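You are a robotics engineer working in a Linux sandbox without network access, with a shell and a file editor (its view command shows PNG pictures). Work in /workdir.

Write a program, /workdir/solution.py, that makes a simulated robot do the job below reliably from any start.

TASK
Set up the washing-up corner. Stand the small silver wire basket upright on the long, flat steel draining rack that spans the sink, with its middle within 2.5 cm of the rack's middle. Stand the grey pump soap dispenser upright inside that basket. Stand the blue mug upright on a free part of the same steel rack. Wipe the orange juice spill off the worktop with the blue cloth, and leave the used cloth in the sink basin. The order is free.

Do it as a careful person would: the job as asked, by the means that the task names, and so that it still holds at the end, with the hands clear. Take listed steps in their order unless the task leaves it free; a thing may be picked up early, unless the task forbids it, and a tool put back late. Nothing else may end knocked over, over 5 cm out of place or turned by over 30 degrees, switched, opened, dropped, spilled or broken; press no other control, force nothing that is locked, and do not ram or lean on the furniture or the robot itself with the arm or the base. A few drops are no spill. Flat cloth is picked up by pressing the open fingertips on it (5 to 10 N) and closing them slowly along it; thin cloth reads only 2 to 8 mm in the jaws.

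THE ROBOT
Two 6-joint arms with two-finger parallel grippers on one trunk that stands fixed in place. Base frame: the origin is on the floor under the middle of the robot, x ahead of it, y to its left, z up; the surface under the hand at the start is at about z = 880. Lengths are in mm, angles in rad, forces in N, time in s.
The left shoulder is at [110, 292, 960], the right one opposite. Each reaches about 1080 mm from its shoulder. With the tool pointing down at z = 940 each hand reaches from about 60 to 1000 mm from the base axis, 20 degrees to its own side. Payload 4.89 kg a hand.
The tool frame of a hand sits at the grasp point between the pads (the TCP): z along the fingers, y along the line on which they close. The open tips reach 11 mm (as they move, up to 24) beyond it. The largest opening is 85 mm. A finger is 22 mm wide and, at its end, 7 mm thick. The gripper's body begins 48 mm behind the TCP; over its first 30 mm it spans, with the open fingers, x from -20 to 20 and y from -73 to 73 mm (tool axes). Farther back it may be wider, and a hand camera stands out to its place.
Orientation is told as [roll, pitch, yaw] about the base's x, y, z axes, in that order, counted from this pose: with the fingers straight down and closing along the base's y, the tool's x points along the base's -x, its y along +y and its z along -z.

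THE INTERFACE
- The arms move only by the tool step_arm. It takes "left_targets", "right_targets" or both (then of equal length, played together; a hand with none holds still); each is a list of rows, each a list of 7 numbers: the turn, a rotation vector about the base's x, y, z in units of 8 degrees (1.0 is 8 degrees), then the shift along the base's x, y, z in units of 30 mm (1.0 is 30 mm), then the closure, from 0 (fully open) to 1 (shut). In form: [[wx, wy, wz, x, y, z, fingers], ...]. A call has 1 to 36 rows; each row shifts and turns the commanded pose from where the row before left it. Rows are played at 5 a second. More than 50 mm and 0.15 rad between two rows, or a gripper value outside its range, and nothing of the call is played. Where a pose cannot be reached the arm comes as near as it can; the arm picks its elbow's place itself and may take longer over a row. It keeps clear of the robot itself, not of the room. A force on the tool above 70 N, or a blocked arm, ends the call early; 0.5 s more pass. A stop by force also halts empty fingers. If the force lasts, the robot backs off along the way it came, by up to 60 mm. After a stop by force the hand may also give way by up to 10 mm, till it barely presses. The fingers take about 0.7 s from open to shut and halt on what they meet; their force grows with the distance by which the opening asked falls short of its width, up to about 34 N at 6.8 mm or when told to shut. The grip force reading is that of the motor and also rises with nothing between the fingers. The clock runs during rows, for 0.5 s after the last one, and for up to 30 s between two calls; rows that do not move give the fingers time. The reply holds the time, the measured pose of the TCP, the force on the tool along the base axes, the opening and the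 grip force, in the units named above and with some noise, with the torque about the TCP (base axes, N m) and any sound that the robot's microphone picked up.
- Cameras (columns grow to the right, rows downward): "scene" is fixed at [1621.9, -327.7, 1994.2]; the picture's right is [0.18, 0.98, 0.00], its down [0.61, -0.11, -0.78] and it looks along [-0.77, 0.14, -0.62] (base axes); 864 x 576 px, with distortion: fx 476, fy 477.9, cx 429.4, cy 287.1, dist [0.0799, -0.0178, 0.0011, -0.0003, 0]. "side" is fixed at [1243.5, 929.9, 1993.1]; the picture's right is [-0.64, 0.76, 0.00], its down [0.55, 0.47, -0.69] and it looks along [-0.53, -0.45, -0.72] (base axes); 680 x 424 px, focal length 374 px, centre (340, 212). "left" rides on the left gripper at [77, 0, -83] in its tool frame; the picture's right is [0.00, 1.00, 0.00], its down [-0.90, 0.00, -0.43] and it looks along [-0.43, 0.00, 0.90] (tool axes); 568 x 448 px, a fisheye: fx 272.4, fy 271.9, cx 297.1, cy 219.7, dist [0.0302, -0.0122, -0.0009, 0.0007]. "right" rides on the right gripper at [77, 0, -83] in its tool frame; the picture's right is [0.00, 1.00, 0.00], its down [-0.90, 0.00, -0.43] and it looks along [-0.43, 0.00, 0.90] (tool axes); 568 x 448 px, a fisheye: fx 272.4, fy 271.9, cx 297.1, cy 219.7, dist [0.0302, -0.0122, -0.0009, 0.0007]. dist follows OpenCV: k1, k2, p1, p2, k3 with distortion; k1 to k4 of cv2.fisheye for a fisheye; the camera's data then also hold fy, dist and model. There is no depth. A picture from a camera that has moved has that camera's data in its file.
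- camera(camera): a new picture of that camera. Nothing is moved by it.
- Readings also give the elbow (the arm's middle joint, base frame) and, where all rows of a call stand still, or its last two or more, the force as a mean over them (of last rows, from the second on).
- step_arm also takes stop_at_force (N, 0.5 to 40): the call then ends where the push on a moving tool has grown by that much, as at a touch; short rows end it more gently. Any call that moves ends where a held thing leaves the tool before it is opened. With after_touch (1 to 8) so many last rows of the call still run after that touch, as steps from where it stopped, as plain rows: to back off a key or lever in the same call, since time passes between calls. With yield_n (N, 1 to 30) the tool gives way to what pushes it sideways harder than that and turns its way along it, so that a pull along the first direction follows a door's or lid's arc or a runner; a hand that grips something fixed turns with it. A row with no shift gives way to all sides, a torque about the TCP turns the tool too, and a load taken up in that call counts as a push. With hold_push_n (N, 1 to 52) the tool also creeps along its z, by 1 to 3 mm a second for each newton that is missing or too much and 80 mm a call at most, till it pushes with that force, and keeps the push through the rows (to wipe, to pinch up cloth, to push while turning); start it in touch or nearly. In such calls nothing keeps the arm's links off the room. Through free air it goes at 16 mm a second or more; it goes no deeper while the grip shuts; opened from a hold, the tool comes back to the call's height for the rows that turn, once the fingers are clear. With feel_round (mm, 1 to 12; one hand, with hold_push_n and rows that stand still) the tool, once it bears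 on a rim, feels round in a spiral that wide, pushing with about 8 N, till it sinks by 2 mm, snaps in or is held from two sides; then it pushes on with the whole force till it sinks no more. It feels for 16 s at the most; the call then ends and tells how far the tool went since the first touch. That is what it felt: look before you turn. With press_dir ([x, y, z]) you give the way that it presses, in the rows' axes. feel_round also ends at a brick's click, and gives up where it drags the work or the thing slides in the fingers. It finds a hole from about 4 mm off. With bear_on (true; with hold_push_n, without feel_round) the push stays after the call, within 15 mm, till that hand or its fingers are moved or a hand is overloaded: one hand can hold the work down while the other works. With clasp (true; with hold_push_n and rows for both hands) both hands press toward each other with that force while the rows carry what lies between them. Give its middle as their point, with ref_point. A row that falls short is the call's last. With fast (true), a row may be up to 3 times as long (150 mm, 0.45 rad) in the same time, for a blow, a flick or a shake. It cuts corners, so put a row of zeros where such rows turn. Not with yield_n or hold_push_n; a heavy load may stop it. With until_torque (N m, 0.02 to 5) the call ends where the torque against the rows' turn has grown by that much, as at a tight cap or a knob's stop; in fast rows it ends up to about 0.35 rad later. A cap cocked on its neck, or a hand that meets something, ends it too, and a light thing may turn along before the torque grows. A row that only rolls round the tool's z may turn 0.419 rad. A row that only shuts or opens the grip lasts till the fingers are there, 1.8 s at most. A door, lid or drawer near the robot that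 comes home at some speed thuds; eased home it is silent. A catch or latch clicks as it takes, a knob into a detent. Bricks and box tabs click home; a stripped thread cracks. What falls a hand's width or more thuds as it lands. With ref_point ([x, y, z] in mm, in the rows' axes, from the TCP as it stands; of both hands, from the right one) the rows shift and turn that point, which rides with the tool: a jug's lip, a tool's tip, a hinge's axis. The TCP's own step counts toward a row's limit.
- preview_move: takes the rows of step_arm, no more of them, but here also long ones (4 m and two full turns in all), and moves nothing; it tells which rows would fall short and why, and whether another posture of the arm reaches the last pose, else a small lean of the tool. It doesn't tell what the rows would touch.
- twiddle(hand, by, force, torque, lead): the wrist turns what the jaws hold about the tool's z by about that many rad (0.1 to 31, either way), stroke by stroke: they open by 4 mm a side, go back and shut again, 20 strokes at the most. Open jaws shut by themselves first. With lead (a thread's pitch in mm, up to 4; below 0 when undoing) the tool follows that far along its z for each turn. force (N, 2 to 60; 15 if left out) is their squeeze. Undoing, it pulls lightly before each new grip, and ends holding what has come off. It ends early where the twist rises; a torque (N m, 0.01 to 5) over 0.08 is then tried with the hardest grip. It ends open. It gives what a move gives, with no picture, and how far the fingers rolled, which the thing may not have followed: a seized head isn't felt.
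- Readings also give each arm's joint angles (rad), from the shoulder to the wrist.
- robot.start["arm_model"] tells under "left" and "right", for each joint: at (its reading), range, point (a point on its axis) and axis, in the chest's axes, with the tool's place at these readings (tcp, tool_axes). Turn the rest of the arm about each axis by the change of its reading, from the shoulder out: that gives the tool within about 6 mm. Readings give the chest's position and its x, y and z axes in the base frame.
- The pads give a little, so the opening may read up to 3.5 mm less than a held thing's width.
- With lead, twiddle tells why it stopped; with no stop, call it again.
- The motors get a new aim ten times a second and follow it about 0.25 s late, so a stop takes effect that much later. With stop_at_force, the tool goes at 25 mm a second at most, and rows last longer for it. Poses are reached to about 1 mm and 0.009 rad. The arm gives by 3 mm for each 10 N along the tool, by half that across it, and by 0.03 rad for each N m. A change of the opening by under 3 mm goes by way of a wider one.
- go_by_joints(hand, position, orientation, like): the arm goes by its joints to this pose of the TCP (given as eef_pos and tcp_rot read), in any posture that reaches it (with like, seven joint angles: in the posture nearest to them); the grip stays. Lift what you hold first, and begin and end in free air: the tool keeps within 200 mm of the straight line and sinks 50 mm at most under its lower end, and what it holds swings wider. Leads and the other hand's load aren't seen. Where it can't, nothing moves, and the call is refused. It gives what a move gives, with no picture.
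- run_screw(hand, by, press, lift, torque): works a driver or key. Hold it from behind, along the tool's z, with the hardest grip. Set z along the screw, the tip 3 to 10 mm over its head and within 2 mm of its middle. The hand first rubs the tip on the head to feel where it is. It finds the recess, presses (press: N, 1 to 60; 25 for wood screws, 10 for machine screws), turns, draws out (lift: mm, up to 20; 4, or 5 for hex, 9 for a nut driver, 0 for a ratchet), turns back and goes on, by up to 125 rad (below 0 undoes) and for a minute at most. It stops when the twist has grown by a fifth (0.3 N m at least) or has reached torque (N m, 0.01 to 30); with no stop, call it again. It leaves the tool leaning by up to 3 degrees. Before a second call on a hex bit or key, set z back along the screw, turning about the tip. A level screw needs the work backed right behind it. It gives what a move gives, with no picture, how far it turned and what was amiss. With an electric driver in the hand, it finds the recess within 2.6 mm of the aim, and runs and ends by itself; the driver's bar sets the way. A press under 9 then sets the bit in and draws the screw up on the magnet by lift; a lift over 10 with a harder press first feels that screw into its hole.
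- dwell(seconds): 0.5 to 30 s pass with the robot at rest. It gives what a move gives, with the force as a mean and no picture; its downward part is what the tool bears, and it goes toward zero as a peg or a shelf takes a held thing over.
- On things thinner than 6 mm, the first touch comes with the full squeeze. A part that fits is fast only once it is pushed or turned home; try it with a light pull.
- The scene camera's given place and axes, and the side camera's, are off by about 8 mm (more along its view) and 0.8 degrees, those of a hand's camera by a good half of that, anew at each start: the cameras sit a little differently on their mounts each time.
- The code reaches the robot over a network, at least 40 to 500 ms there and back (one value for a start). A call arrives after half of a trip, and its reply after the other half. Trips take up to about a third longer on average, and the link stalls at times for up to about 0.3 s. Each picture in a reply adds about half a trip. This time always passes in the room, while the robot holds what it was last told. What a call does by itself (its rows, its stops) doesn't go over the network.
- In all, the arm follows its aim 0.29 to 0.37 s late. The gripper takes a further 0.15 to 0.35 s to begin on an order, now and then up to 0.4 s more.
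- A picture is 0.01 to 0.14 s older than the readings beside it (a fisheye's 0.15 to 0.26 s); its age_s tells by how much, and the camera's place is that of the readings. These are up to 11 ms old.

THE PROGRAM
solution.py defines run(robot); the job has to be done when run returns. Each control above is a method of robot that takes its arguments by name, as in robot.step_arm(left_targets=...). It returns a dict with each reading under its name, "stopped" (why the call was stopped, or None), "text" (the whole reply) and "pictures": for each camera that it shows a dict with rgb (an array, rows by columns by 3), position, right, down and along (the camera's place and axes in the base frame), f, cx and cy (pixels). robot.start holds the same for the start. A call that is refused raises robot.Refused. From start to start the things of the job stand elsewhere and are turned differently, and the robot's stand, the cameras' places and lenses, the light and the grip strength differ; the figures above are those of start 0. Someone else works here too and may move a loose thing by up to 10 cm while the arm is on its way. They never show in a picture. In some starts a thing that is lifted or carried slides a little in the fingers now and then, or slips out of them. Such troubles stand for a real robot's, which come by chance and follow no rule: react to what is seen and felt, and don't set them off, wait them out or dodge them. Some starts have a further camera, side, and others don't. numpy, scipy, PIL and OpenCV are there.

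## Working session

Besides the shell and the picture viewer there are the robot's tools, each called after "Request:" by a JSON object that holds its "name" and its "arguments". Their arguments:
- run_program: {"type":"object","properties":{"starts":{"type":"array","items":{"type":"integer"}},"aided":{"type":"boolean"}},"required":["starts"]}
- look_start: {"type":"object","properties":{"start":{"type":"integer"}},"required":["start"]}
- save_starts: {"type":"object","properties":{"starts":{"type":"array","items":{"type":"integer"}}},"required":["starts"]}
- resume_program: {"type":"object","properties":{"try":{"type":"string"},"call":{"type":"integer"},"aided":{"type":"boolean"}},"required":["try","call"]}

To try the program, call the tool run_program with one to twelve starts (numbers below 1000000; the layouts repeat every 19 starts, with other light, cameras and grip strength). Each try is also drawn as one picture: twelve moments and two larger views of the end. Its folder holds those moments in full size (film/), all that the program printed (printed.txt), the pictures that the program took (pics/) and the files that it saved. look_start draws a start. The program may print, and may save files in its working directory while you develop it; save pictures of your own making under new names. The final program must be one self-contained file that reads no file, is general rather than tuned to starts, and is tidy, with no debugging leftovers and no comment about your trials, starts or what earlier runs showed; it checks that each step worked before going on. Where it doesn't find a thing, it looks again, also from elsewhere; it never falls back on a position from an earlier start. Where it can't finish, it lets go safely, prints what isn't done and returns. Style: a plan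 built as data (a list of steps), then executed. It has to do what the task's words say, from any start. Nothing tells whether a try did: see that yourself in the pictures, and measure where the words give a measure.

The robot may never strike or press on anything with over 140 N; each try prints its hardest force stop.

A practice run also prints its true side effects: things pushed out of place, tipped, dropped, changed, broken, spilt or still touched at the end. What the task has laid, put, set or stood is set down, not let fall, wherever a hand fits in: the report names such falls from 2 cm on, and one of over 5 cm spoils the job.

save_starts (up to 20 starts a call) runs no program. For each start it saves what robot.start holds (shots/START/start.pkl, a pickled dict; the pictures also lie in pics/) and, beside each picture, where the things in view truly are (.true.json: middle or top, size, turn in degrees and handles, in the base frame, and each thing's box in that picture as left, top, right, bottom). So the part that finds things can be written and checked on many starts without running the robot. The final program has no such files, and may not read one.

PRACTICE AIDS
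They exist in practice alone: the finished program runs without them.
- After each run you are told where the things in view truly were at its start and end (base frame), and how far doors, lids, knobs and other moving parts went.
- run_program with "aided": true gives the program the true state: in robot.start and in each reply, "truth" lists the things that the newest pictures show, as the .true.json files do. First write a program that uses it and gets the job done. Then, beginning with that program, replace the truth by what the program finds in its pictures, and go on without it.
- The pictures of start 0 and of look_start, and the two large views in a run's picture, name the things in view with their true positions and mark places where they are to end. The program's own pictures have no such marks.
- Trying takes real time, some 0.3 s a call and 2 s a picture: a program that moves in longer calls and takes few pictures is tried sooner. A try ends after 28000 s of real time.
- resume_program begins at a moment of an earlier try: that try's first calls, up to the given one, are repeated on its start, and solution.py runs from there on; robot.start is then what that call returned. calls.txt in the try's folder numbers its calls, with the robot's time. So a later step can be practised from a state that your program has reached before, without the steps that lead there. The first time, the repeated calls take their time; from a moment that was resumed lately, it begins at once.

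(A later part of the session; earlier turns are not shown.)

```bash
cd /workdir; ls; ls src dev runs; wc -l src/*.py; cat dev/build.sh; cat src/1_head.py src/2_view.py
```

```text
dev
pics
runs
shots
solution.py
src
start0
v
dev:
a1.py
a10.py
a2.py
a3.py
a4.py
a5.py
a6.py
a7.py
a8.py
a9.py
base.py
build.sh
cal.py
cam.py
cases.py
hook.py
lib.py
mont.py
pl.sh
q4.npy
t1.py
t10.py
t11.py
t12.py
t2.py
t3.py
t4.py
t5.py
t6.py
t7.py
t8.py
t9.py
tab.py

runs:
002_start4
003_start1
004_start1
005_start12
005_start15
005_start2
005_start3
005_start9
006_start12
007_start15
007_start2
007_start3
008_start0
008_start1
008_start10
008_start11
008_start13
008_start16
008_start18
008_start4
008_start5
008_start6
008_start7
008_start8

src:
1_head.py
2_view.py
3_models.py
4_calib.py
5_arm.py
6_scene.py
7_skills.py
8_plan.py
  112 src/1_head.py
  163 src/2_view.py
  225 src/3_models.py
   67 src/4_calib.py
  113 src/5_arm.py
  122 src/6_scene.py
  241 src/7_skills.py
  122 src/8_plan.py
 1165 total
#!/bin/bash
# build.sh            -> final solution;  build.sh "0,1,2,3" -> with the dev hook and these steps
cd /workdir; cat src/*.py > solution.py
if [ -n "$1" ]; then cat dev/hook.py >> solution.py; echo "_STEPS = ($1,)" >> solution.py; fi
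python -c "import solution"; rm -rf __pycache__; wc -l solution.py
"""Set up the washing-up corner: basket on the rack, soap dispenser in the basket,
mug on the rack, spill wiped off, cloth in the sink.

The left arm does the work. Rigid things are found by fitting line models to the
pictures of its hand camera, the cloth and the spill by their colour.
Lengths are in mm and angles in degrees. A pose is a 4 x 4 matrix, in the base frame
unless another is named.
"""
from dataclasses import dataclass
from functools import cached_property
from itertools import combinations, product

import cv2
import numpy as np
from scipy import ndimage
from scipy.optimize import least_squares
from scipy.spatial.transform import Rotation

WORKTOP = 880.0
RACK_FLOOR = WORKTOP - 31
CARRY_HEIGHT = WORKTOP + 80       # of the foot of a carried thing
SAFE_HEIGHT = WORKTOP + 310       # of the hand, over all that stands on the worktop
WORK_AREA = ((240, -380), (1050, 760))
ATTEMPTS = 5

UP = np.array([0.0, 0.0, 1.0])
FINGERS_DOWN = np.diag([-1.0, 1.0, -1.0, 1.0])
BLURS = (4, 3, 2, 2, 1.5, 1, 1, 1, 0.7, 0.7)


class Setback(Exception):
    """Something went wrong that another attempt may mend."""


# ---------------------------------------------------------------- geometry

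def shift(x=0.0, y=0.0, z=0.0):
    pose = np.eye(4)
    pose[:3, 3] = x, y, z
    return pose


def turn(axis, degrees):
    pose = np.eye(4)
    pose[:3, :3] = Rotation.from_euler(axis, degrees, degrees=True).as_matrix()
    return pose


def nudges(steps):
    """Poses from rows of a shift and a rotation vector."""
    steps = np.atleast_2d(steps)
    poses = np.tile(np.eye(4), (len(steps), 1, 1))
    poses[:, :3, :3] = Rotation.from_rotvec(steps[:, 3:], degrees=True).as_matrix()
    poses[:, :3, 3] = steps[:, :3]
    return poses


def inv(pose):
    return np.linalg.inv(pose)


def place_of(pose):
    return pose[:3, 3]


def apply(pose, points):
    """The points in the outer frame of one pose, or of each of several."""
    offset = pose[:, None, :3, 3] if pose.ndim > 2 else pose[:3, 3]
    return np.asarray(points, float) @ np.swapaxes(pose[..., :3, :3], -1, -2) + offset


def yaw_of(pose):
    return np.degrees(np.arctan2(-pose[0, 1], pose[1, 1]))


def tilt_of(pose):
    return np.degrees(np.arccos(np.clip(pose[2, 2], -1, 1)))


def rotation_between(start, end):
    return Rotation.from_matrix(end[:3, :3] @ start[:3, :3].T).as_rotvec(degrees=True)


def gap(a, b):
    """Distance and angle between two poses."""
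    return np.linalg.norm(place_of(a) - place_of(b)), np.linalg.norm(rotation_between(a, b))


def between(start, end, pace):
    """Poses on the straight way to `end`, at most `pace` apart; the yaw never passes through 180."""
    spin = yaw_of(end) - yaw_of(start)
    tip = rotation_between(start, turn('z', -spin) @ end)
    count = int(max(gap(start, end)[0] / pace, (abs(spin) + np.linalg.norm(tip)) / (0.17 * pace))) + 1
    poses = []
    for part in np.arange(1, count + 1) / count:
        pose = turn('z', part * spin) @ nudges([0, 0, 0, *(part * tip)])[0] @ start
        pose[:3, 3] = (1 - part) * place_of(start) + part * place_of(end)
        poses.append(pose)
    return poses


def at_height(pose, z):
    return shift(z=z - pose[2, 3]) @ pose


def around(place, reach):
    return np.asarray(place[:2]) - reach, np.asarray(place[:2]) + reach


def hand_pose(place, yaw=0.0, lean=0.0):
    """Fingers down, leaning so that they point away from the camera's side of the hand."""
    return shift(*place) @ turn('z', yaw) @ turn('y', -lean) @ FINGERS_DOWN


# ---------------------------------------------------------------- pictures

class View:
    """One picture of the hand camera and the pose of the hand that took it."""

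    def __init__(self, picture, hand, opening, mount):
        self.picture, self.rgb = picture, np.ascontiguousarray(picture['rgb'])
        self.focal = np.array([picture['f'], picture['fy']])
        self.centre = np.array([picture['cx'], picture['cy']])
        self.dist = np.asarray(picture['dist'], float)
        self.hand, self.opening, self.mount = hand, opening, mount
        self.fields = {}

    @property
    def camera(self):
        return self.hand @ self.mount

    def bend(self, angle):
        a2, k = angle * angle, self.dist
        return 1 + a2 * (k[0] + a2 * (k[1] + a2 * (k[2] + a2 * k[3])))

    def project(self, points, pose=np.eye(4)):
        c = apply(inv(self.camera) @ pose, points)
        r = np.hypot(c[..., 0], c[..., 1]) + 1e-9
        angle = np.minimum(np.arctan2(r, c[..., 2]), 1.5)
        return c[..., :2] * (angle * self.bend(angle) / r)[..., None] * self.focal + self.centre

    def ray(self, pixel):
        """The unit ray through a pixel, in the camera's own axes."""
        xy = (pixel - self.centre) / self.focal
        bent = angle = np.linalg.norm(xy) + 1e-9
        for _ in range(6):
            angle = bent / self.bend(angle)
        return np.r_[xy * np.sin(angle) / bent, np.cos(angle)]

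    @staticmethod
    def sample(image, pixels):
        grid = pixels.reshape(-1, pixels.shape[-2], 2).astype(np.float32)
        return cv2.remap(image, grid, None, cv2.INTER_LINEAR).reshape(pixels.shape[:-1] + image.shape[2:])

    def cover(self, mask, points, pose):
        cv2.fillConvexPoly(mask, cv2.convexHull(self.project(points, pose).astype(np.int32)), 0)

    @cached_property
    def clear(self):
        """1 where the picture shows the room, 0 on the gripper and outside the lens."""
        mask = np.zeros(self.rgb.shape[:2], np.float32)
        cv2.circle(mask, tuple(int(c) for c in self.centre), int(1.1 * self.focal[0]), 1, -1)
        for part in gripper_parts(self.opening):
            self.cover(mask, part, self.hand)
        return cv2.erode(mask, np.ones((7, 7)), borderValue=0)

    def with_mask(self, mask):
        other = View(self.picture, self.hand, self.opening, self.mount)
        other.clear = mask
        return other

    def without(self, thing, pose):
        """This view with a thing blanked out."""
        mask = np.ones_like(self.clear)
        self.cover(mask, thing.points, pose)
        return self.with_mask(self.clear * cv2.erode(mask, np.ones((9, 9))))

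    def lines(self, blur):
        """The doubled direction of the edge at each pixel, of a length up to 1."""
        if blur not in self.fields:
            self.fields[blur] = cv2.GaussianBlur(edge_field(self.rgb) * self.clear[..., None], (0, 0), blur)
        return self.fields[blur]

    @cached_property
    def balanced(self):
        """Red, green and blue, scaled so that the pale worktop is 1 in each."""
        rgb = cv2.GaussianBlur(self.rgb.astype(np.float32), (0, 0), 0.8)
        seen = rgb[self.clear > 0]
        level = np.percentile(seen.mean(1), 70)
        seen = seen[seen.max(1) < 250]
        pale = seen[seen.mean(1) >= np.percentile(seen.mean(1), 60)]
        cast = np.median(pale / pale.mean(1, keepdims=True), 0)
        return np.moveaxis(rgb / (level * cast).astype(np.float32), -1, 0)

    @cached_property
    def blue(self):
        r, g, b = self.balanced
        return np.clip(((b - r) / (b + 0.1) - 0.1) / 0.1, 0, 1) * (b > g - 0.01) * self.clear

    @cached_property
    def orange(self):
        r, g, b = self.balanced
        hue = (g - b) / np.maximum(r - b, 1e-3)
        return np.clip(((r - b) / (r + 0.1) - 0.15) / 0.1, 0, 1) * (hue > 0.25) * (hue < 0.8) * self.clear

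    @cached_property
    def pale(self):
        r, _, b = self.balanced
        return (r > 0.5) * (np.abs(r - b) < 0.12) * self.clear


def gripper_parts(opening):
    """Corner points of the gripper's convex parts, in the tool frame."""
    def slab(depth, outline):
        return np.array([(x, y, z) for y, z in outline for x in (-depth, depth)], float)

    y = opening / 2
    tip = np.sqrt(57.0 ** 2 - (y - 5) ** 2) - 33.4
    finger = slab(10, [(y, tip), (y + 8.5, tip), (y + 14, tip - 20), (y + 14, tip - 40), (y, tip - 40)])
    knuckle = slab(19.5, [(y + 3, tip - 43), (y + 13, tip - 41), (y + 32, tip - 54), (y + 33, tip - 70),
                          (60, -62), (42, -90), (5, -84)])
    palm = slab(32, [(-29, -63), (29, -63), (40, -100), (-40, -100)])
    return [part * (1, side, 1) for part in (finger, knuckle) for side in (1, -1)] + [palm]


def edge_field(rgb):
    image = cv2.GaussianBlur(rgb.astype(np.float32), (0, 0), 0.7)
    gx, gy = (cv2.Sobel(image, cv2.CV_32F, *order) / 8 for order in ((1, 0), (0, 1)))
    xx, yy, xy = (gx * gx).mean(2), (gy * gy).mean(2), (gx * gy).mean(2)
    grain = 1.0 + 0.012 * image.mean(2)
    scale = (np.sqrt(xx + yy) + 2 * grain) * np.sqrt(xx + yy + grain ** 2)
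    return np.dstack([yy - xx, -2 * xy]) / scale[..., None]


class Map:
    """A level grid over an area; rows run along y and columns along x."""

    def __init__(self, area, cell):
        self.low, self.cell = np.asarray(area[0], float), cell
        self.x, self.y = np.meshgrid(*(np.arange(area[0][i], area[1][i], cell) for i in (0, 1)))

    def pixels(self, view, z):
        return view.project(np.dstack([self.x, self.y, np.full(self.x.shape, z)]))

    def place(self, column_row):
        return self.low + self.cell * np.asarray(column_row, float)

    def places(self, mask):
        return np.column_stack([self.x[mask], self.y[mask]])

    def share(self, views, colour, z):
        """How much of this colour the views that see a cell show there."""
        total, seen = 0.0, 0.0
        for view in views:
            pixels = self.pixels(view, z)
            total, seen = total + view.sample(getattr(view, colour), pixels), seen + view.sample(view.clear, pixels)
        return total / np.maximum(seen, min(2, len(views)))


@dataclass
class Patch:
    """A level patch of colour: its cells, and the middle and radius of the widest circle in it."""
    cells: np.ndarray
    middle: np.ndarray
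    radius: float


def widest_patch(views, colour, area, z):
    grid = Map(area, 3.0)
    mask = ndimage.binary_closing(grid.share(views, colour, z) > 0.7, iterations=2)
    depth = ndimage.distance_transform_edt(mask)
    deepest = np.unravel_index(ndimage.gaussian_filter(depth, 2).argmax(), depth.shape)
    labels = ndimage.label(mask)[0]
    return Patch(grid.places(mask & (labels == labels[deepest])), np.r_[grid.place(deepest[::-1]), z],
                 grid.cell * depth[deepest])
```

```bash
cd /workdir; cat src/3_models.py src/4_calib.py
```

```text
# ---------------------------------------------------------------- the things

def edge(path, faces=((0, 0, 0), (0, 0, 0)), spacing=6.0):
    """Samples along a path: point, step, and the normals of the two faces that show it (0: a wire)."""
    path = np.asarray(path, float)
    run = np.r_[0, np.cumsum(np.linalg.norm(np.diff(path, axis=0), axis=1))]
    stops = np.linspace(0, run[-1], max(2, round(run[-1] / spacing)) + 1)
    marks = np.column_stack([np.interp(stops, run, axis) for axis in path.T])
    return np.concatenate([((marks[1:] + marks[:-1]) / 2)[:, None], np.diff(marks, axis=0)[:, None],
                           np.tile(faces, (len(marks) - 1, 1, 1))], 1)


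def ring(half_x, half_y, radius, z, face=0, spacing=6.0):
    """A level rounded rectangle: a wire (face 0), or the border of a top (1) or bottom (-1) face."""
    path = [(sx * (half_x - radius) + radius * np.cos(a), sy * (half_y - radius) + radius * np.sin(a), z)
            for k, (sx, sy) in enumerate([(1, 1), (-1, 1), (-1, -1), (1, -1)])
            for a in np.radians(np.linspace(90 * k, 90 * k + 90, 10))]
    samples = edge(path + path[:1], spacing=spacing)
    samples[:, 2], samples[:, 3] = abs(face) * np.cross(samples[:, 1], UP), face * UP
    return samples


def circle(radius, z, face):
    return ring(radius, radius, radius, z, face, spacing=4.0)


class Lines:
    """Edges, wires and the sides of upright cylinders (radius, bottom, top)."""

    def __init__(self, *edges, cylinders=()):
        self.samples, self.cylinders = np.concatenate(edges), cylinders
        self.points = self.samples[:, 0]

    def seen_from(self, eye):
        """Points and steps of the lines that an eye at this place sees."""
        facing = np.einsum('nkj,nj->nk', self.samples[:, 2:], eye - self.points).max(1) >= 0
        lines, distance = [self.samples[facing]], np.hypot(*eye[:2])
        for (radius, bottom, top), side in product(self.cylinders, (-1, 1)):
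            if distance > radius:
                a = np.arctan2(eye[1], eye[0]) + side * np.arccos(radius / distance)
                lines.append(edge([(radius * np.cos(a), radius * np.sin(a), z) for z in (bottom, top)]))
        lines = np.concatenate(lines)
        return lines[:, 0], lines[:, 1]


@dataclass(eq=False)
class Thing:
    """A rigid thing, described in a frame at the middle of its foot."""
    name: str
    body: Lines
    period: int                   # the turn after which the body looks the same
    least_support: float
    mark: Lines = None            # the part that tells how it is turned
    blue_wall: Lines = None       # where it must look blue
    grasps: tuple = ()            # a pose of the hand and its cost
    opening: float = 85.0         # of the fingers on their way in and out
    standoffs: tuple = (70,)      # where on that way the hand stops to look
    widths: tuple = (0, 0)        # what the fingers read while they hold it
    play: float = 0.0             # how far it can wobble across the pads
    weight: float = 0.0           # N

    @cached_property
    def points(self):
        return np.concatenate([part.points for part in (self.body, self.mark) if part])


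RACK = Thing(
    'draining rack', period=180, least_support=0.2,
    body=Lines(ring(257.5, 83.5, 35, 28, spacing=10),
               *(edge([(x, -half, z), (x, half, z)], spacing=5)
                 for end, half, z in ((283, 80, 36), (257.5, 48, 28)) for x in (-end, end)),
               *(edge([(-150, y, 1), (150, y, 1)], spacing=20) for y in 19.1 * np.arange(-2.5, 3))))

BASKET = Thing(
    'wire basket', period=180, least_support=0.16,
    body=Lines(ring(72.5, 38.5, 15, 87), ring(70, 38, 15, 66.5), ring(67.5, 35, 15, 25),
               *(edge([(-70, y, 82), (-65, y, 14), (-57, y, 1), (57, y, 1), (65, y, 14), (70, y, 82)])
                 for y in (-19.5, 0, 19.5)),
               *(edge([(x, -36, 82), (x, -33, 14), (x, -27, 1), (x, 27, 1), (x, 33, 14), (x, 36, 82)])
                 for x in (-39, 0, 39))),
    mark=Lines(*(edge([(x, 41, z), (x, 50, z)], spacing=2) for x, z in ((38, 87), (38, 24), (-50, 87), (-50, 30)))),
    grasps=tuple((hand_pose((x, y, 72), yaw), abs(x) + 0.1 * yaw + 5 * (y < 0))
                 for x, y, yaw in product((0, -19, 19), (36.5, -36.5), (0, 180))),
    opening=38, widths=(2, 10), play=1.5, weight=0.9)

DISPENSER = Thing(
    'soap dispenser', period=90, least_support=0.25,
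    body=Lines(ring(29, 29, 4, 138.5, 1), ring(28.5, 28.5, 4, 0, -1), circle(16, 161, 1), circle(13, 200, 1),
               *(edge([(28.3 * x, 28.3 * y, 3), (28.3 * x, 28.3 * y, 135)], [(x, 0, 0), (0, y, 0)])
                 for x, y in product((-1, 1), repeat=2)),
               cylinders=[(16, 143, 160)]),
    mark=Lines(*(edge([(16, y, 197), (44, y, 192)], spacing=2) for y in (-3, 3))),
    grasps=tuple((turn('z', yaw) @ hand_pose((-10, 0, 117), lean=45), 0) for yaw in (0, 90, -90)),
    standoffs=(165, 90), widths=(52, 64), weight=2.4)

MUG = Thing(
    'mug', period=5, least_support=0.3,
    body=Lines(circle(39, 94, 1), circle(35.5, 94.5, 1), circle(38, 0, -1), cylinders=[(38.5, 4, 92)]),
    mark=Lines(edge([(50, 0, 78), (64, 0, 72), (72, 0, 58), (71, 0, 42), (62, 0, 29), (50, 0, 23)], spacing=3)),
    blue_wall=Lines(circle(36, 20, -1), circle(36, 45, -1)),
    grasps=tuple((hand_pose((0, 0, 64), yaw + back, lean), 0.15 * abs(yaw) + lean)
                 for yaw, back, lean in product(range(-48, 49, 12), (0, 180), (0, 15, 30))),
    widths=(72, 82), weight=3.0)

OPEN_FINGERS = Lines(*(
    edge(np.multiply(path, (1, side, 1)), spacing=1.5) for side in (-1, 1) for path in (
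        [(-9.9, 42.5, -26), (-9.9, 42.5, 9.5), (8.9, 42.5, 9.5)],
        [(8.9, 45.5, 9.5), (8.9, 51, 9.5), (8.9, 51, -26), (8.9, 45.5, -26), (8.9, 45.5, 9.5)])))


# ---------------------------------------------------------------- fitting line models

def tally(lines, views, poses, blur):
    """For each pose, in pixels: the edge found along the lines, the lines in view, and all lines."""
    found, seen, total = 0.0, 0.0, 0.0
    for view in views:
        points, steps = lines.seen_from(apply(inv(poses[0]), place_of(view.camera)))
        pixels = view.project(points, poses)
        dx, dy = np.moveaxis(10 * (view.project(points + steps / 10, poses) - pixels), -1, 0)
        field, length = view.sample(view.lines(blur), pixels), np.hypot(dx, dy) + 1e-6
        found = found + ((field[..., 0] * (dx * dx - dy * dy) + field[..., 1] * 2 * dx * dy) / length).sum(1)
        seen, total = seen + (length * view.sample(view.clear, pixels)).sum(1), total + length.sum(1)
    return found, seen, total


def merit(lines, views, poses, blur):
    """Lines on an edge count for a pose, bare ones against it, hidden ones not at all."""
    found, seen, _ = tally(lines, views, poses, blur)
    return found - 0.14 / np.sqrt(blur) * seen


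def support(lines, views, pose):
    """How well the pictures' edges run along the lines in view, from 0 to 1."""
    found, seen, total = np.ravel(tally(lines, views, pose[None], BLURS[-1]))
    return found / (0.8 * seen + 0.2 * total)


def refine(lines, views, pose, spread, frame=np.eye(4), blurs=BLURS):
    """The best pose near this one; `spread` gives the freedom to shift and turn in the thing's `frame`."""
    random, count = np.random.default_rng(0), 20 * np.count_nonzero(spread) + 10
    for blur, scale in zip(blurs, np.geomspace(1, 0.04, len(blurs))):
        steps = random.normal(size=(count, 6)) * spread * scale * random.uniform(0.3, 1.2, (count, 1))
        steps[0] = 0
        poses = pose @ frame @ nudges(steps) @ inv(frame)
        pose = poses[merit(lines, views, poses, blur).argmax()]
    return pose


def candidates(thing, views, area, floor, count=8):
    """The upright poses on this floor at which the thing's level lines match best."""
    points, steps = thing.body.points, thing.body.samples[:, 1]
    margin = np.linalg.norm(points[:, :2], axis=1).max() + 10
    padded = np.subtract(area[0], margin), np.add(area[1], margin)
    fine, grid = Map(padded, 2.0), Map(padded, 4.0)
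    size = int(margin / grid.cell)
    yaws = np.arange(0, thing.period, min(10, 800 / margin))
    scores = np.zeros((len(yaws),) + grid.x.shape, np.float32)
    level, layers = np.abs(steps[:, 2]) < 0.01, np.round(points[:, 2] / 14)
    for layer in np.unique(layers[level]):
        chosen = level & (layers == layer)
        field, seen = 0.0, 0.0
        for view in views:
            pixels = fine.pixels(view, floor + points[chosen, 2].mean())
            clear = view.sample(view.clear, pixels)[..., None]
            field, seen = field + edge_field(view.sample(view.rgb, pixels)) * clear, seen + clear
        field = cv2.GaussianBlur(field / np.maximum(seen, min(2, len(views))), (0, 0), 1.5)[::2, ::2]
        for score, spin in zip(scores, np.exp(1j * np.radians(yaws))):
            spots, ways = spin * (points[chosen] @ (1, 1j, 0)), spin * (steps[chosen] @ (1, 1j, 0))
            cells = np.round(spots / grid.cell) + size * (1 + 1j)
            kernel = np.zeros((2 * size + 1,) * 2, np.complex64)
            np.add.at(kernel, (cells.imag.astype(int), cells.real.astype(int)), (ways / np.abs(ways)) ** 2)
            for channel, part in enumerate((kernel.real, kernel.imag)):
                score += cv2.filter2D(field[..., channel], -1, part, borderType=cv2.BORDER_CONSTANT)
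    scores *= np.pad(np.ones(np.subtract(grid.x.shape, 2 * size), np.float32), size)
    peaks = np.argwhere((scores == ndimage.maximum_filter(scores, (3, 5, 5), mode='wrap')) & (scores > 0))
    peaks = peaks[np.argsort(-scores[tuple(peaks.T)])[:count]]
    return [shift(*grid.place((u, v)), floor) @ turn('z', yaws[k]) for k, v, u in peaks]


def blueness(lines, views, pose):
    """The share of blue on those of the lines that are in view; a half if none are."""
    blue, seen = 0.5, 1.0
    for view in views:
        points, _ = lines.seen_from(apply(inv(pose), place_of(view.camera)))
        if len(points):
            pixels = view.project(points, pose)
            blue, seen = blue + view.sample(view.blue, pixels).sum(), seen + view.sample(view.clear, pixels).sum()
    return blue / seen


def best_fit(thing, views, poses, believed=None):
    """The most convincing of these rough poses, refined on its floor, or None; a believed pose wins ties."""
    spin = 0 if thing.period < 10 else min(4, 300 / np.abs(thing.points[:, :2]).max())
    best, best_score = None, 0.0
    for pose, bonus in [(pose, 1.0) for pose in poses] + [(believed, 1.15)] * (believed is not None):
        pose = refine(thing.body, views, pose, (4, 4, 0, 0, 0, spin))
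        score = support(thing.body, views, pose)
        if score > thing.least_support and bonus * score > best_score:
            if thing.blue_wall is None or blueness(thing.blue_wall, views, pose) > 0.35:
                best, best_score = pose, bonus * score
    return best


def orient(thing, views, pose):
    """The pose, turned till the thing's mark is where the pictures show it, or else away from the robot."""
    poses = np.array([pose @ turn('z', yaw) for yaw in range(0, 360, thing.period)])
    if thing.mark is None:
        return poses[poses[:, 0, 0].argmax()]
    if thing.blue_wall:
        scores = [blueness(thing.mark, views, turned) for turned in poses]
        return poses[ndimage.gaussian_filter1d(scores, 1.5, mode='wrap').argmax()]
    return max(poses, key=lambda turned: support(thing.mark, views, turned))


def fit_in_hand(thing, view, expected):
    """The pose of a held thing, which may have slid along the pads or swung between them."""
    pads, play = inv(expected) @ view.hand, thing.play
    steps = np.random.default_rng(0).normal(size=(1500, 6)) * (16, 0, 20, 2 * play, 12, 0)
    steps[0] = 0
    poses = view.hand @ nudges(steps) @ inv(pads)
    starts = [expected, *poses[np.argsort(-merit(thing.body, [view], poses, 5))[:6]]]
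    fits = [refine(thing.body, [view], pose, (4, play, 4, play, 3, play), pads) for pose in starts]
    return max(fits, key=lambda pose: merit(thing.body, [view], pose[None], 1)[0] * (1 - sum(gap(pose, expected)) / 500))


# ---------------------------------------------------------------- camera calibration

def mount_by_fingers(view):
    """The camera's pose on the hand, shifted till the open fingers show where they are."""
    whole = [view.with_mask(np.ones_like(view.clear))]
    fits = [refine(OPEN_FINGERS, whole, view.hand @ shift(*offset), (4, 4, 4, 0, 0, 0), blurs=(6, 4) + BLURS)
            for offset in product((-4, 4), repeat=3)]
    pose = max(fits, key=lambda fit: support(OPEN_FINGERS, whole, fit))
    return inv(pose) @ view.camera if support(OPEN_FINGERS, whole, pose) > 0.5 else view.mount


def mount_by_corners(views):
    """The camera's pose on the hand, turned about the fingers till corners seen in two views meet."""
    pairs, rays = matching_corners(views)
    hands = np.array([view.hand for view in views])

    def turned(angles):
        return nudges([0, 0, 0, *angles])[0] @ views[0].mount

    def misfit(angles):
        cameras = (hands @ turned(angles))[pairs]
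        normals = np.cross(*np.einsum('nkij,nkj->kni', cameras[..., :3, :3], rays))
        baselines = cameras[:, 1, :3, 3] - cameras[:, 0, :3, 3]
        return np.r_[(baselines * normals).sum(1) / np.linalg.norm(normals, axis=1), angles]

    best = np.zeros(3)
    for scale in (3.0, 1.0, 0.4) if len(pairs) >= 40 else ():
        best = least_squares(misfit, best, loss='cauchy', f_scale=scale).x
    return turned(best)


def matching_corners(views, patch=8, reach=13):
    """Pairs of views that show the same corner on the worktop, and their rays to it."""
    grid, z, rim = Map(WORK_AREA, 1.3), WORKTOP + 5, patch + reach
    flat, usable, pairs, rays = [], [], [], []
    for view in views:
        pixels = grid.pixels(view, z)
        flat.append(view.sample(cv2.cvtColor(view.rgb, cv2.COLOR_RGB2GRAY).astype(np.float32), pixels))
        usable.append(cv2.erode((view.sample(view.clear, pixels) > 0.99).astype(np.uint8),
                                np.ones((2 * rim + 3,) * 2), borderValue=0))
    for i, j in combinations(range(len(views)), 2):
        corners = cv2.goodFeaturesToTrack(flat[i], 250, 0.004, 7, mask=usable[i] & usable[j], blockSize=7)
        for u, v in [] if corners is None else corners[:, 0].astype(int):
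            peak = sharp_peak(cv2.matchTemplate(flat[j][v - rim:v + rim + 1, u - rim:u + rim + 1],
                                                flat[i][v - patch:v + patch + 1, u - patch:u + patch + 1],
                                                cv2.TM_CCOEFF_NORMED))
            if peak is not None:
                pairs.append((i, j))
                rays.append([view.ray(view.project([*grid.place(cell), z]))
                             for view, cell in ((views[i], (u, v)), (views[j], peak - reach + (u, v)))])
    return np.array(pairs), np.array(rays)


def sharp_peak(fit):
    """Column and row of a high peak that falls off to all sides, else None."""
    _, best, _, (u, v) = cv2.minMaxLoc(fit)
    if best < 0.85 or not (0 < u < fit.shape[1] - 1 and 0 < v < fit.shape[0] - 1):
        return None
    p = fit[v - 1:v + 2, u - 1:u + 2].astype(float)
    mixed = (p[0, 0] + p[2, 2] - p[0, 2] - p[2, 0]) / 4
    curve = np.array([[p[1, 0] + p[1, 2] - 2 * best, mixed], [mixed, p[0, 1] + p[2, 1] - 2 * best]])
    steep, shallow = np.linalg.eigvalsh(curve)
    if shallow > min(-0.01, 0.15 * steep):
        return None
    return np.array([u, v]) - np.linalg.solve(curve, [(p[1, 2] - p[1, 0]) / 2, (p[2, 1] - p[0, 1]) / 2])
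```

```bash
cd /workdir; cat src/5_arm.py src/6_scene.py
```

```text
# ---------------------------------------------------------------- the arm

class Arm:
    """One arm, moved to poses; every move starts from the pose that was last read."""

    def __init__(self, robot, side):
        self.robot, self.side, self.closure = robot, side, 0.0
        self.note(robot.start)
        picture = robot.start['pictures'][side]
        camera = shift(*picture['position'])
        camera[:3, :3] = Rotation.from_matrix(np.transpose([picture[k] for k in ('right', 'down', 'along')])).as_matrix()
        self.mount = inv(self.pose) @ camera

    def note(self, reply):
        self.reply = reply
        self.pose = shift(*reply[f'{self.side}_eef_pos'])
        self.pose[:3, :3] = Rotation.from_euler('xyz', reply[f'{self.side}_tcp_rot']).as_matrix() @ FINGERS_DOWN[:3, :3]
        self.opening = reply[f'{self.side}_grip_width']

    def rows(self, poses):
        """Rows that lead from the present pose through these."""
        return [[*map(float, rotation_between(a, b) / 8), *map(float, (place_of(b) - place_of(a)) / 30), self.closure]
                for a, b in zip([self.pose, *poses], poses)]

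    def play(self, rows, **options):
        """Plays the rows; True if a touch that was asked for ended them."""
        for first in range(0, len(rows), 36):
            self.note(self.robot.step_arm(**{f'{self.side}_targets': rows[first:first + 36]}, **options))
            stopped = self.reply['stopped']
            if stopped and 'stop_at_force' in options and 'as much as was asked' in stopped:
                return True
            if stopped:
                raise Setback(stopped)
        return False

    def move(self, pose, pace=45):
        if max(gap(self.pose, pose)) > 0.5:
            self.play(self.rows(between(self.pose, pose, pace) + [pose]))

    def settle(self, pose):
        """Moves there and takes out what error is left."""
        for _ in range(3):
            if max(gap(self.pose, pose)) > 0.7:
                self.move(pose, 20)
        if max(gap(self.pose, pose)) > 4:
            raise Setback('the hand does not get where it should')

    def feel(self, pose, force, pace=5):
        """Moves slowly; True if it touched something on the way."""
        return self.play(self.rows(between(self.pose, pose, pace)), stop_at_force=force)

    def rise(self):
        self.move(at_height(self.pose, max(self.pose[2, 3], SAFE_HEIGHT)))

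    def travel(self, pose):
        """Goes there over the top of everything."""
        self.rise()
        self.move(at_height(pose, max(pose[2, 3], SAFE_HEIGHT)))
        self.move(pose)

    def reaches(self, *poses):
        way = [step for a, b in zip([self.pose, *poses], poses) for step in between(a, b, 400)]
        return 'every row is in reach' in self.robot.preview_move(**{f'{self.side}_targets': self.rows(way)})['text']

    def grip(self, opening):
        self.closure = float(1 - opening / 85)
        self.play(self.rows([self.pose]))

    def pinch(self, force):
        """Shuts the fingers slowly while their tips press on what lies under them."""
        closures = [self.closure] * 3 + [*np.linspace(self.closure, 1, 11)[1:], 1, 1]
        self.closure = 1.0
        self.play([[0.0] * 6 + [float(closure)] for closure in closures], hold_push_n=force)

    def load(self):
        """The weight that hangs on the hand, in N."""
        self.play(self.rows([self.pose] * 8))
        return -self.reply[f'{self.side}_mean force'][2]

    def look(self):
        picture = self.robot.camera(camera=self.side)['pictures'][self.side]
        return View(picture, self.pose, self.opening, self.mount)

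    def viewpoint(self, place, yaw, slant, height=WORKTOP + 420):
        """A pose from which the camera sees this place over the fingers, looking `slant` off the plumb line."""
        back = (height - place[2]) * np.tan(np.radians(slant))
        camera = apply(shift(*place[:2], height) @ turn('z', yaw), (-back, 0, 0))
        pose = hand_pose((0, 0, 0), yaw, slant - 15)
        return shift(*camera - apply(pose, place_of(self.mount))) @ pose


def hand_balls(opening):
    """Centres and radii of balls that hold the hand, in the tool frame."""
    y = opening / 2
    fingers = [(0, side * out, z, radius) for side in (-1, 1)
               for out, z, radius in ((y + 3, 5, 11), (y + 4, -15, 12), (y + 13, -42, 20), (45, -68, 21))]
    return np.array(fingers + [(0, 0, z, 45) for z in (-105, -145, -190, -240)] + [(45, 0, -115, 28), (80, 0, -100, 28)])


def clearance(balls, poses, columns):
    """The least distance between balls carried through these poses and columns given by their tops."""
    if not len(columns):
        return np.inf
    offsets = apply(np.array(poses), balls[:, :3])[..., None, :] - columns
    offsets[..., 2] = np.maximum(offsets[..., 2], 0)
    return (np.linalg.norm(offsets, axis=-1) - balls[:, 3:]).min()


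def crowding(balls, poses, columns):
    """A cost that grows fast as the clearance falls under 35 mm."""
    return max(0.0, 35 - clearance(balls, poses, columns)) ** 2 / 4


# ---------------------------------------------------------------- what is where

class Scene:
    """Where the things were last seen, and the looking that keeps this true."""

    SURVEY = (((440, 520), 0, -15), ((670, 430), 0, -25), ((640, 200), -45, -10),
              ((450, 190), -90, 0), ((480, -30), -90, -25), ((430, -80), 0, -15))
    SURVEY_SHIFTS = ((0, 0), (-70, 90), (60, -70))

    def __init__(self, arm):
        self.arm = arm
        self.poses, self.cloth, self.spill, self.tall = {}, None, None, np.zeros((0, 3))
        self.surveys = 0

    def missing(self):
        found = {thing.name: thing in self.poses for thing in (RACK, BASKET, DISPENSER, MUG)}
        return [name for name, known in {**found, 'cloth': self.cloth, 'spill': self.spill}.items() if not known]

    def survey(self):
        """Looks over the whole worktop, each time from other places, for whatever is missing."""
        offset, views = self.SURVEY_SHIFTS[self.surveys % len(self.SURVEY_SHIFTS)], []
        self.arm.grip(85)
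        for place, yaw, lean in self.SURVEY:
            self.arm.travel(hand_pose((*np.add(place, offset), WORKTOP + 350), yaw, lean))
            views.append(self.arm.look())
        if not self.surveys:
            views = self.remount(views, mount_by_fingers(views[0]))
            views = self.remount(views, mount_by_corners(views))
        self.surveys += 1
        for thing in (RACK, BASKET, DISPENSER, MUG):
            if thing not in self.poses:
                self.search(thing, views, WORK_AREA)
        self.cloth = self.cloth or self.find_cloth(views, WORK_AREA, WORKTOP)
        if self.spill is None:
            patch = widest_patch(views, 'orange', WORK_AREA, WORKTOP)
            self.spill = patch if patch.radius > 15 else None
        self.tall = self.find_tall(views)

    def remount(self, views, mount):
        self.arm.mount = mount
        return [View(view.picture, view.hand, view.opening, mount) for view in views]

    def floor_at(self, place):
        if RACK not in self.poses:
            return WORKTOP
        return RACK_FLOOR if all(np.abs(apply(inv(self.poses[RACK]), place)[:2]) < (245, 75)) else WORKTOP

    def search(self, thing, views, area, believed=None):
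        """Notes where these views show the thing in this area, or forgets it; True if found."""
        if thing is RACK:
            rough = candidates(thing, views, area, RACK_FLOOR)
        else:
            rough = [pose for floor in (WORKTOP, RACK_FLOOR) for pose in candidates(thing, views, area, floor)
                     if self.floor_at(place_of(pose)) == floor]
        pose = best_fit(thing, views, rough, believed)
        if pose is None:
            self.poses.pop(thing, None)
        else:
            self.poses[thing] = orient(thing, views, pose)
        return pose is not None

    def look_at(self, place):
        """Two views of a place from well above and from different sides."""
        views = []
        for options in ([(0, 0), (0, 15), (0, 30), (0, 45)], [(-70, 25), (-45, 35), (-30, 45)]):
            poses = [self.arm.viewpoint(place, yaw, slant) for yaw, slant in options]
            self.arm.rise()
            self.arm.travel(next((pose for pose in poses if self.arm.reaches(pose)), poses[-1]))
            views.append(self.arm.look())
        return views

    def locate(self, thing, *others):
        """Finds a thing anew, and with the same views some others near it; returns the views."""
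        views = self.look_at(place_of(self.poses[thing])) if thing in self.poses else []
        for one in (*others, thing):
            if one in self.poses and views:
                self.search(one, views, around(place_of(self.poses[one]), 140), self.poses[one])
        if any(one not in self.poses for one in (thing, *others)):
            self.survey()
        for one in (thing, *others):
            if one not in self.poses:
                raise Setback(f'the {one.name} is not to be seen')
        return views

    def confirm(self, thing, view):
        """Sharpens a thing's pose with a close view, or finds that it is no longer there."""
        old = self.poses[thing]
        rivals = [] if thing is RACK else candidates(thing, [view], around(place_of(old), 110), old[2, 3], 5)
        pose = best_fit(thing, [view], rivals, old)
        if pose is None or gap(pose, old)[0] > (20 if thing is RACK else 8):
            raise Setback(f'the {thing.name} is no longer where it was')
        if thing is not RACK:
            self.poses[thing] = min((pose @ turn('z', yaw) for yaw in range(0, 360, thing.period)),
                                    key=lambda turned: gap(turned, old)[1])

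    def neighbours(self, thing):
        return [one for one, pose in self.poses.items() if one is not thing and pose[2, 3] >= WORKTOP and thing in self.poses
                and gap(pose, self.poses[thing])[0] < 200]

    def find_cloth(self, views, area, floor):
        if MUG in self.poses:
            views = [view.without(MUG, self.poses[MUG]) for view in views]
        patch = widest_patch(views, 'blue', area, floor + 14)
        flat = (Map(around(patch.middle, 10), 5.0).share(views, 'blue', floor + 150) < 0.9).any() or len(views) < 3
        return patch if patch.radius > 25 and (flat or patch.radius > 50) else None

    def find_tall(self, views):
        """Columns where something blue stands that is higher than the mug."""
        grid = Map(WORK_AREA, 6.0)
        mask = np.all([grid.share(views, 'blue', WORKTOP + z) > 0.6 for z in (15, 60, 105)], 0)
        places = grid.places(ndimage.binary_dilation(mask) & ~ndimage.binary_erosion(mask))
        for middle, radius in ([(place_of(self.poses[MUG]), 62)] * (MUG in self.poses) if MUG in self.poses else []) + (
                [(self.cloth.middle, 130)] if self.cloth else []):
            places = places[np.linalg.norm(places - middle[:2], axis=1) > radius]
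        return np.column_stack([places, np.full(len(places), WORKTOP + 240)])

    def columns(self, *but):
        """The tops of columns that fill all known things but these."""
        return np.concatenate([self.tall] + [apply(pose, thing.points[::2]) for thing, pose in self.poses.items()
                                             if thing is not RACK and thing not in but])
```

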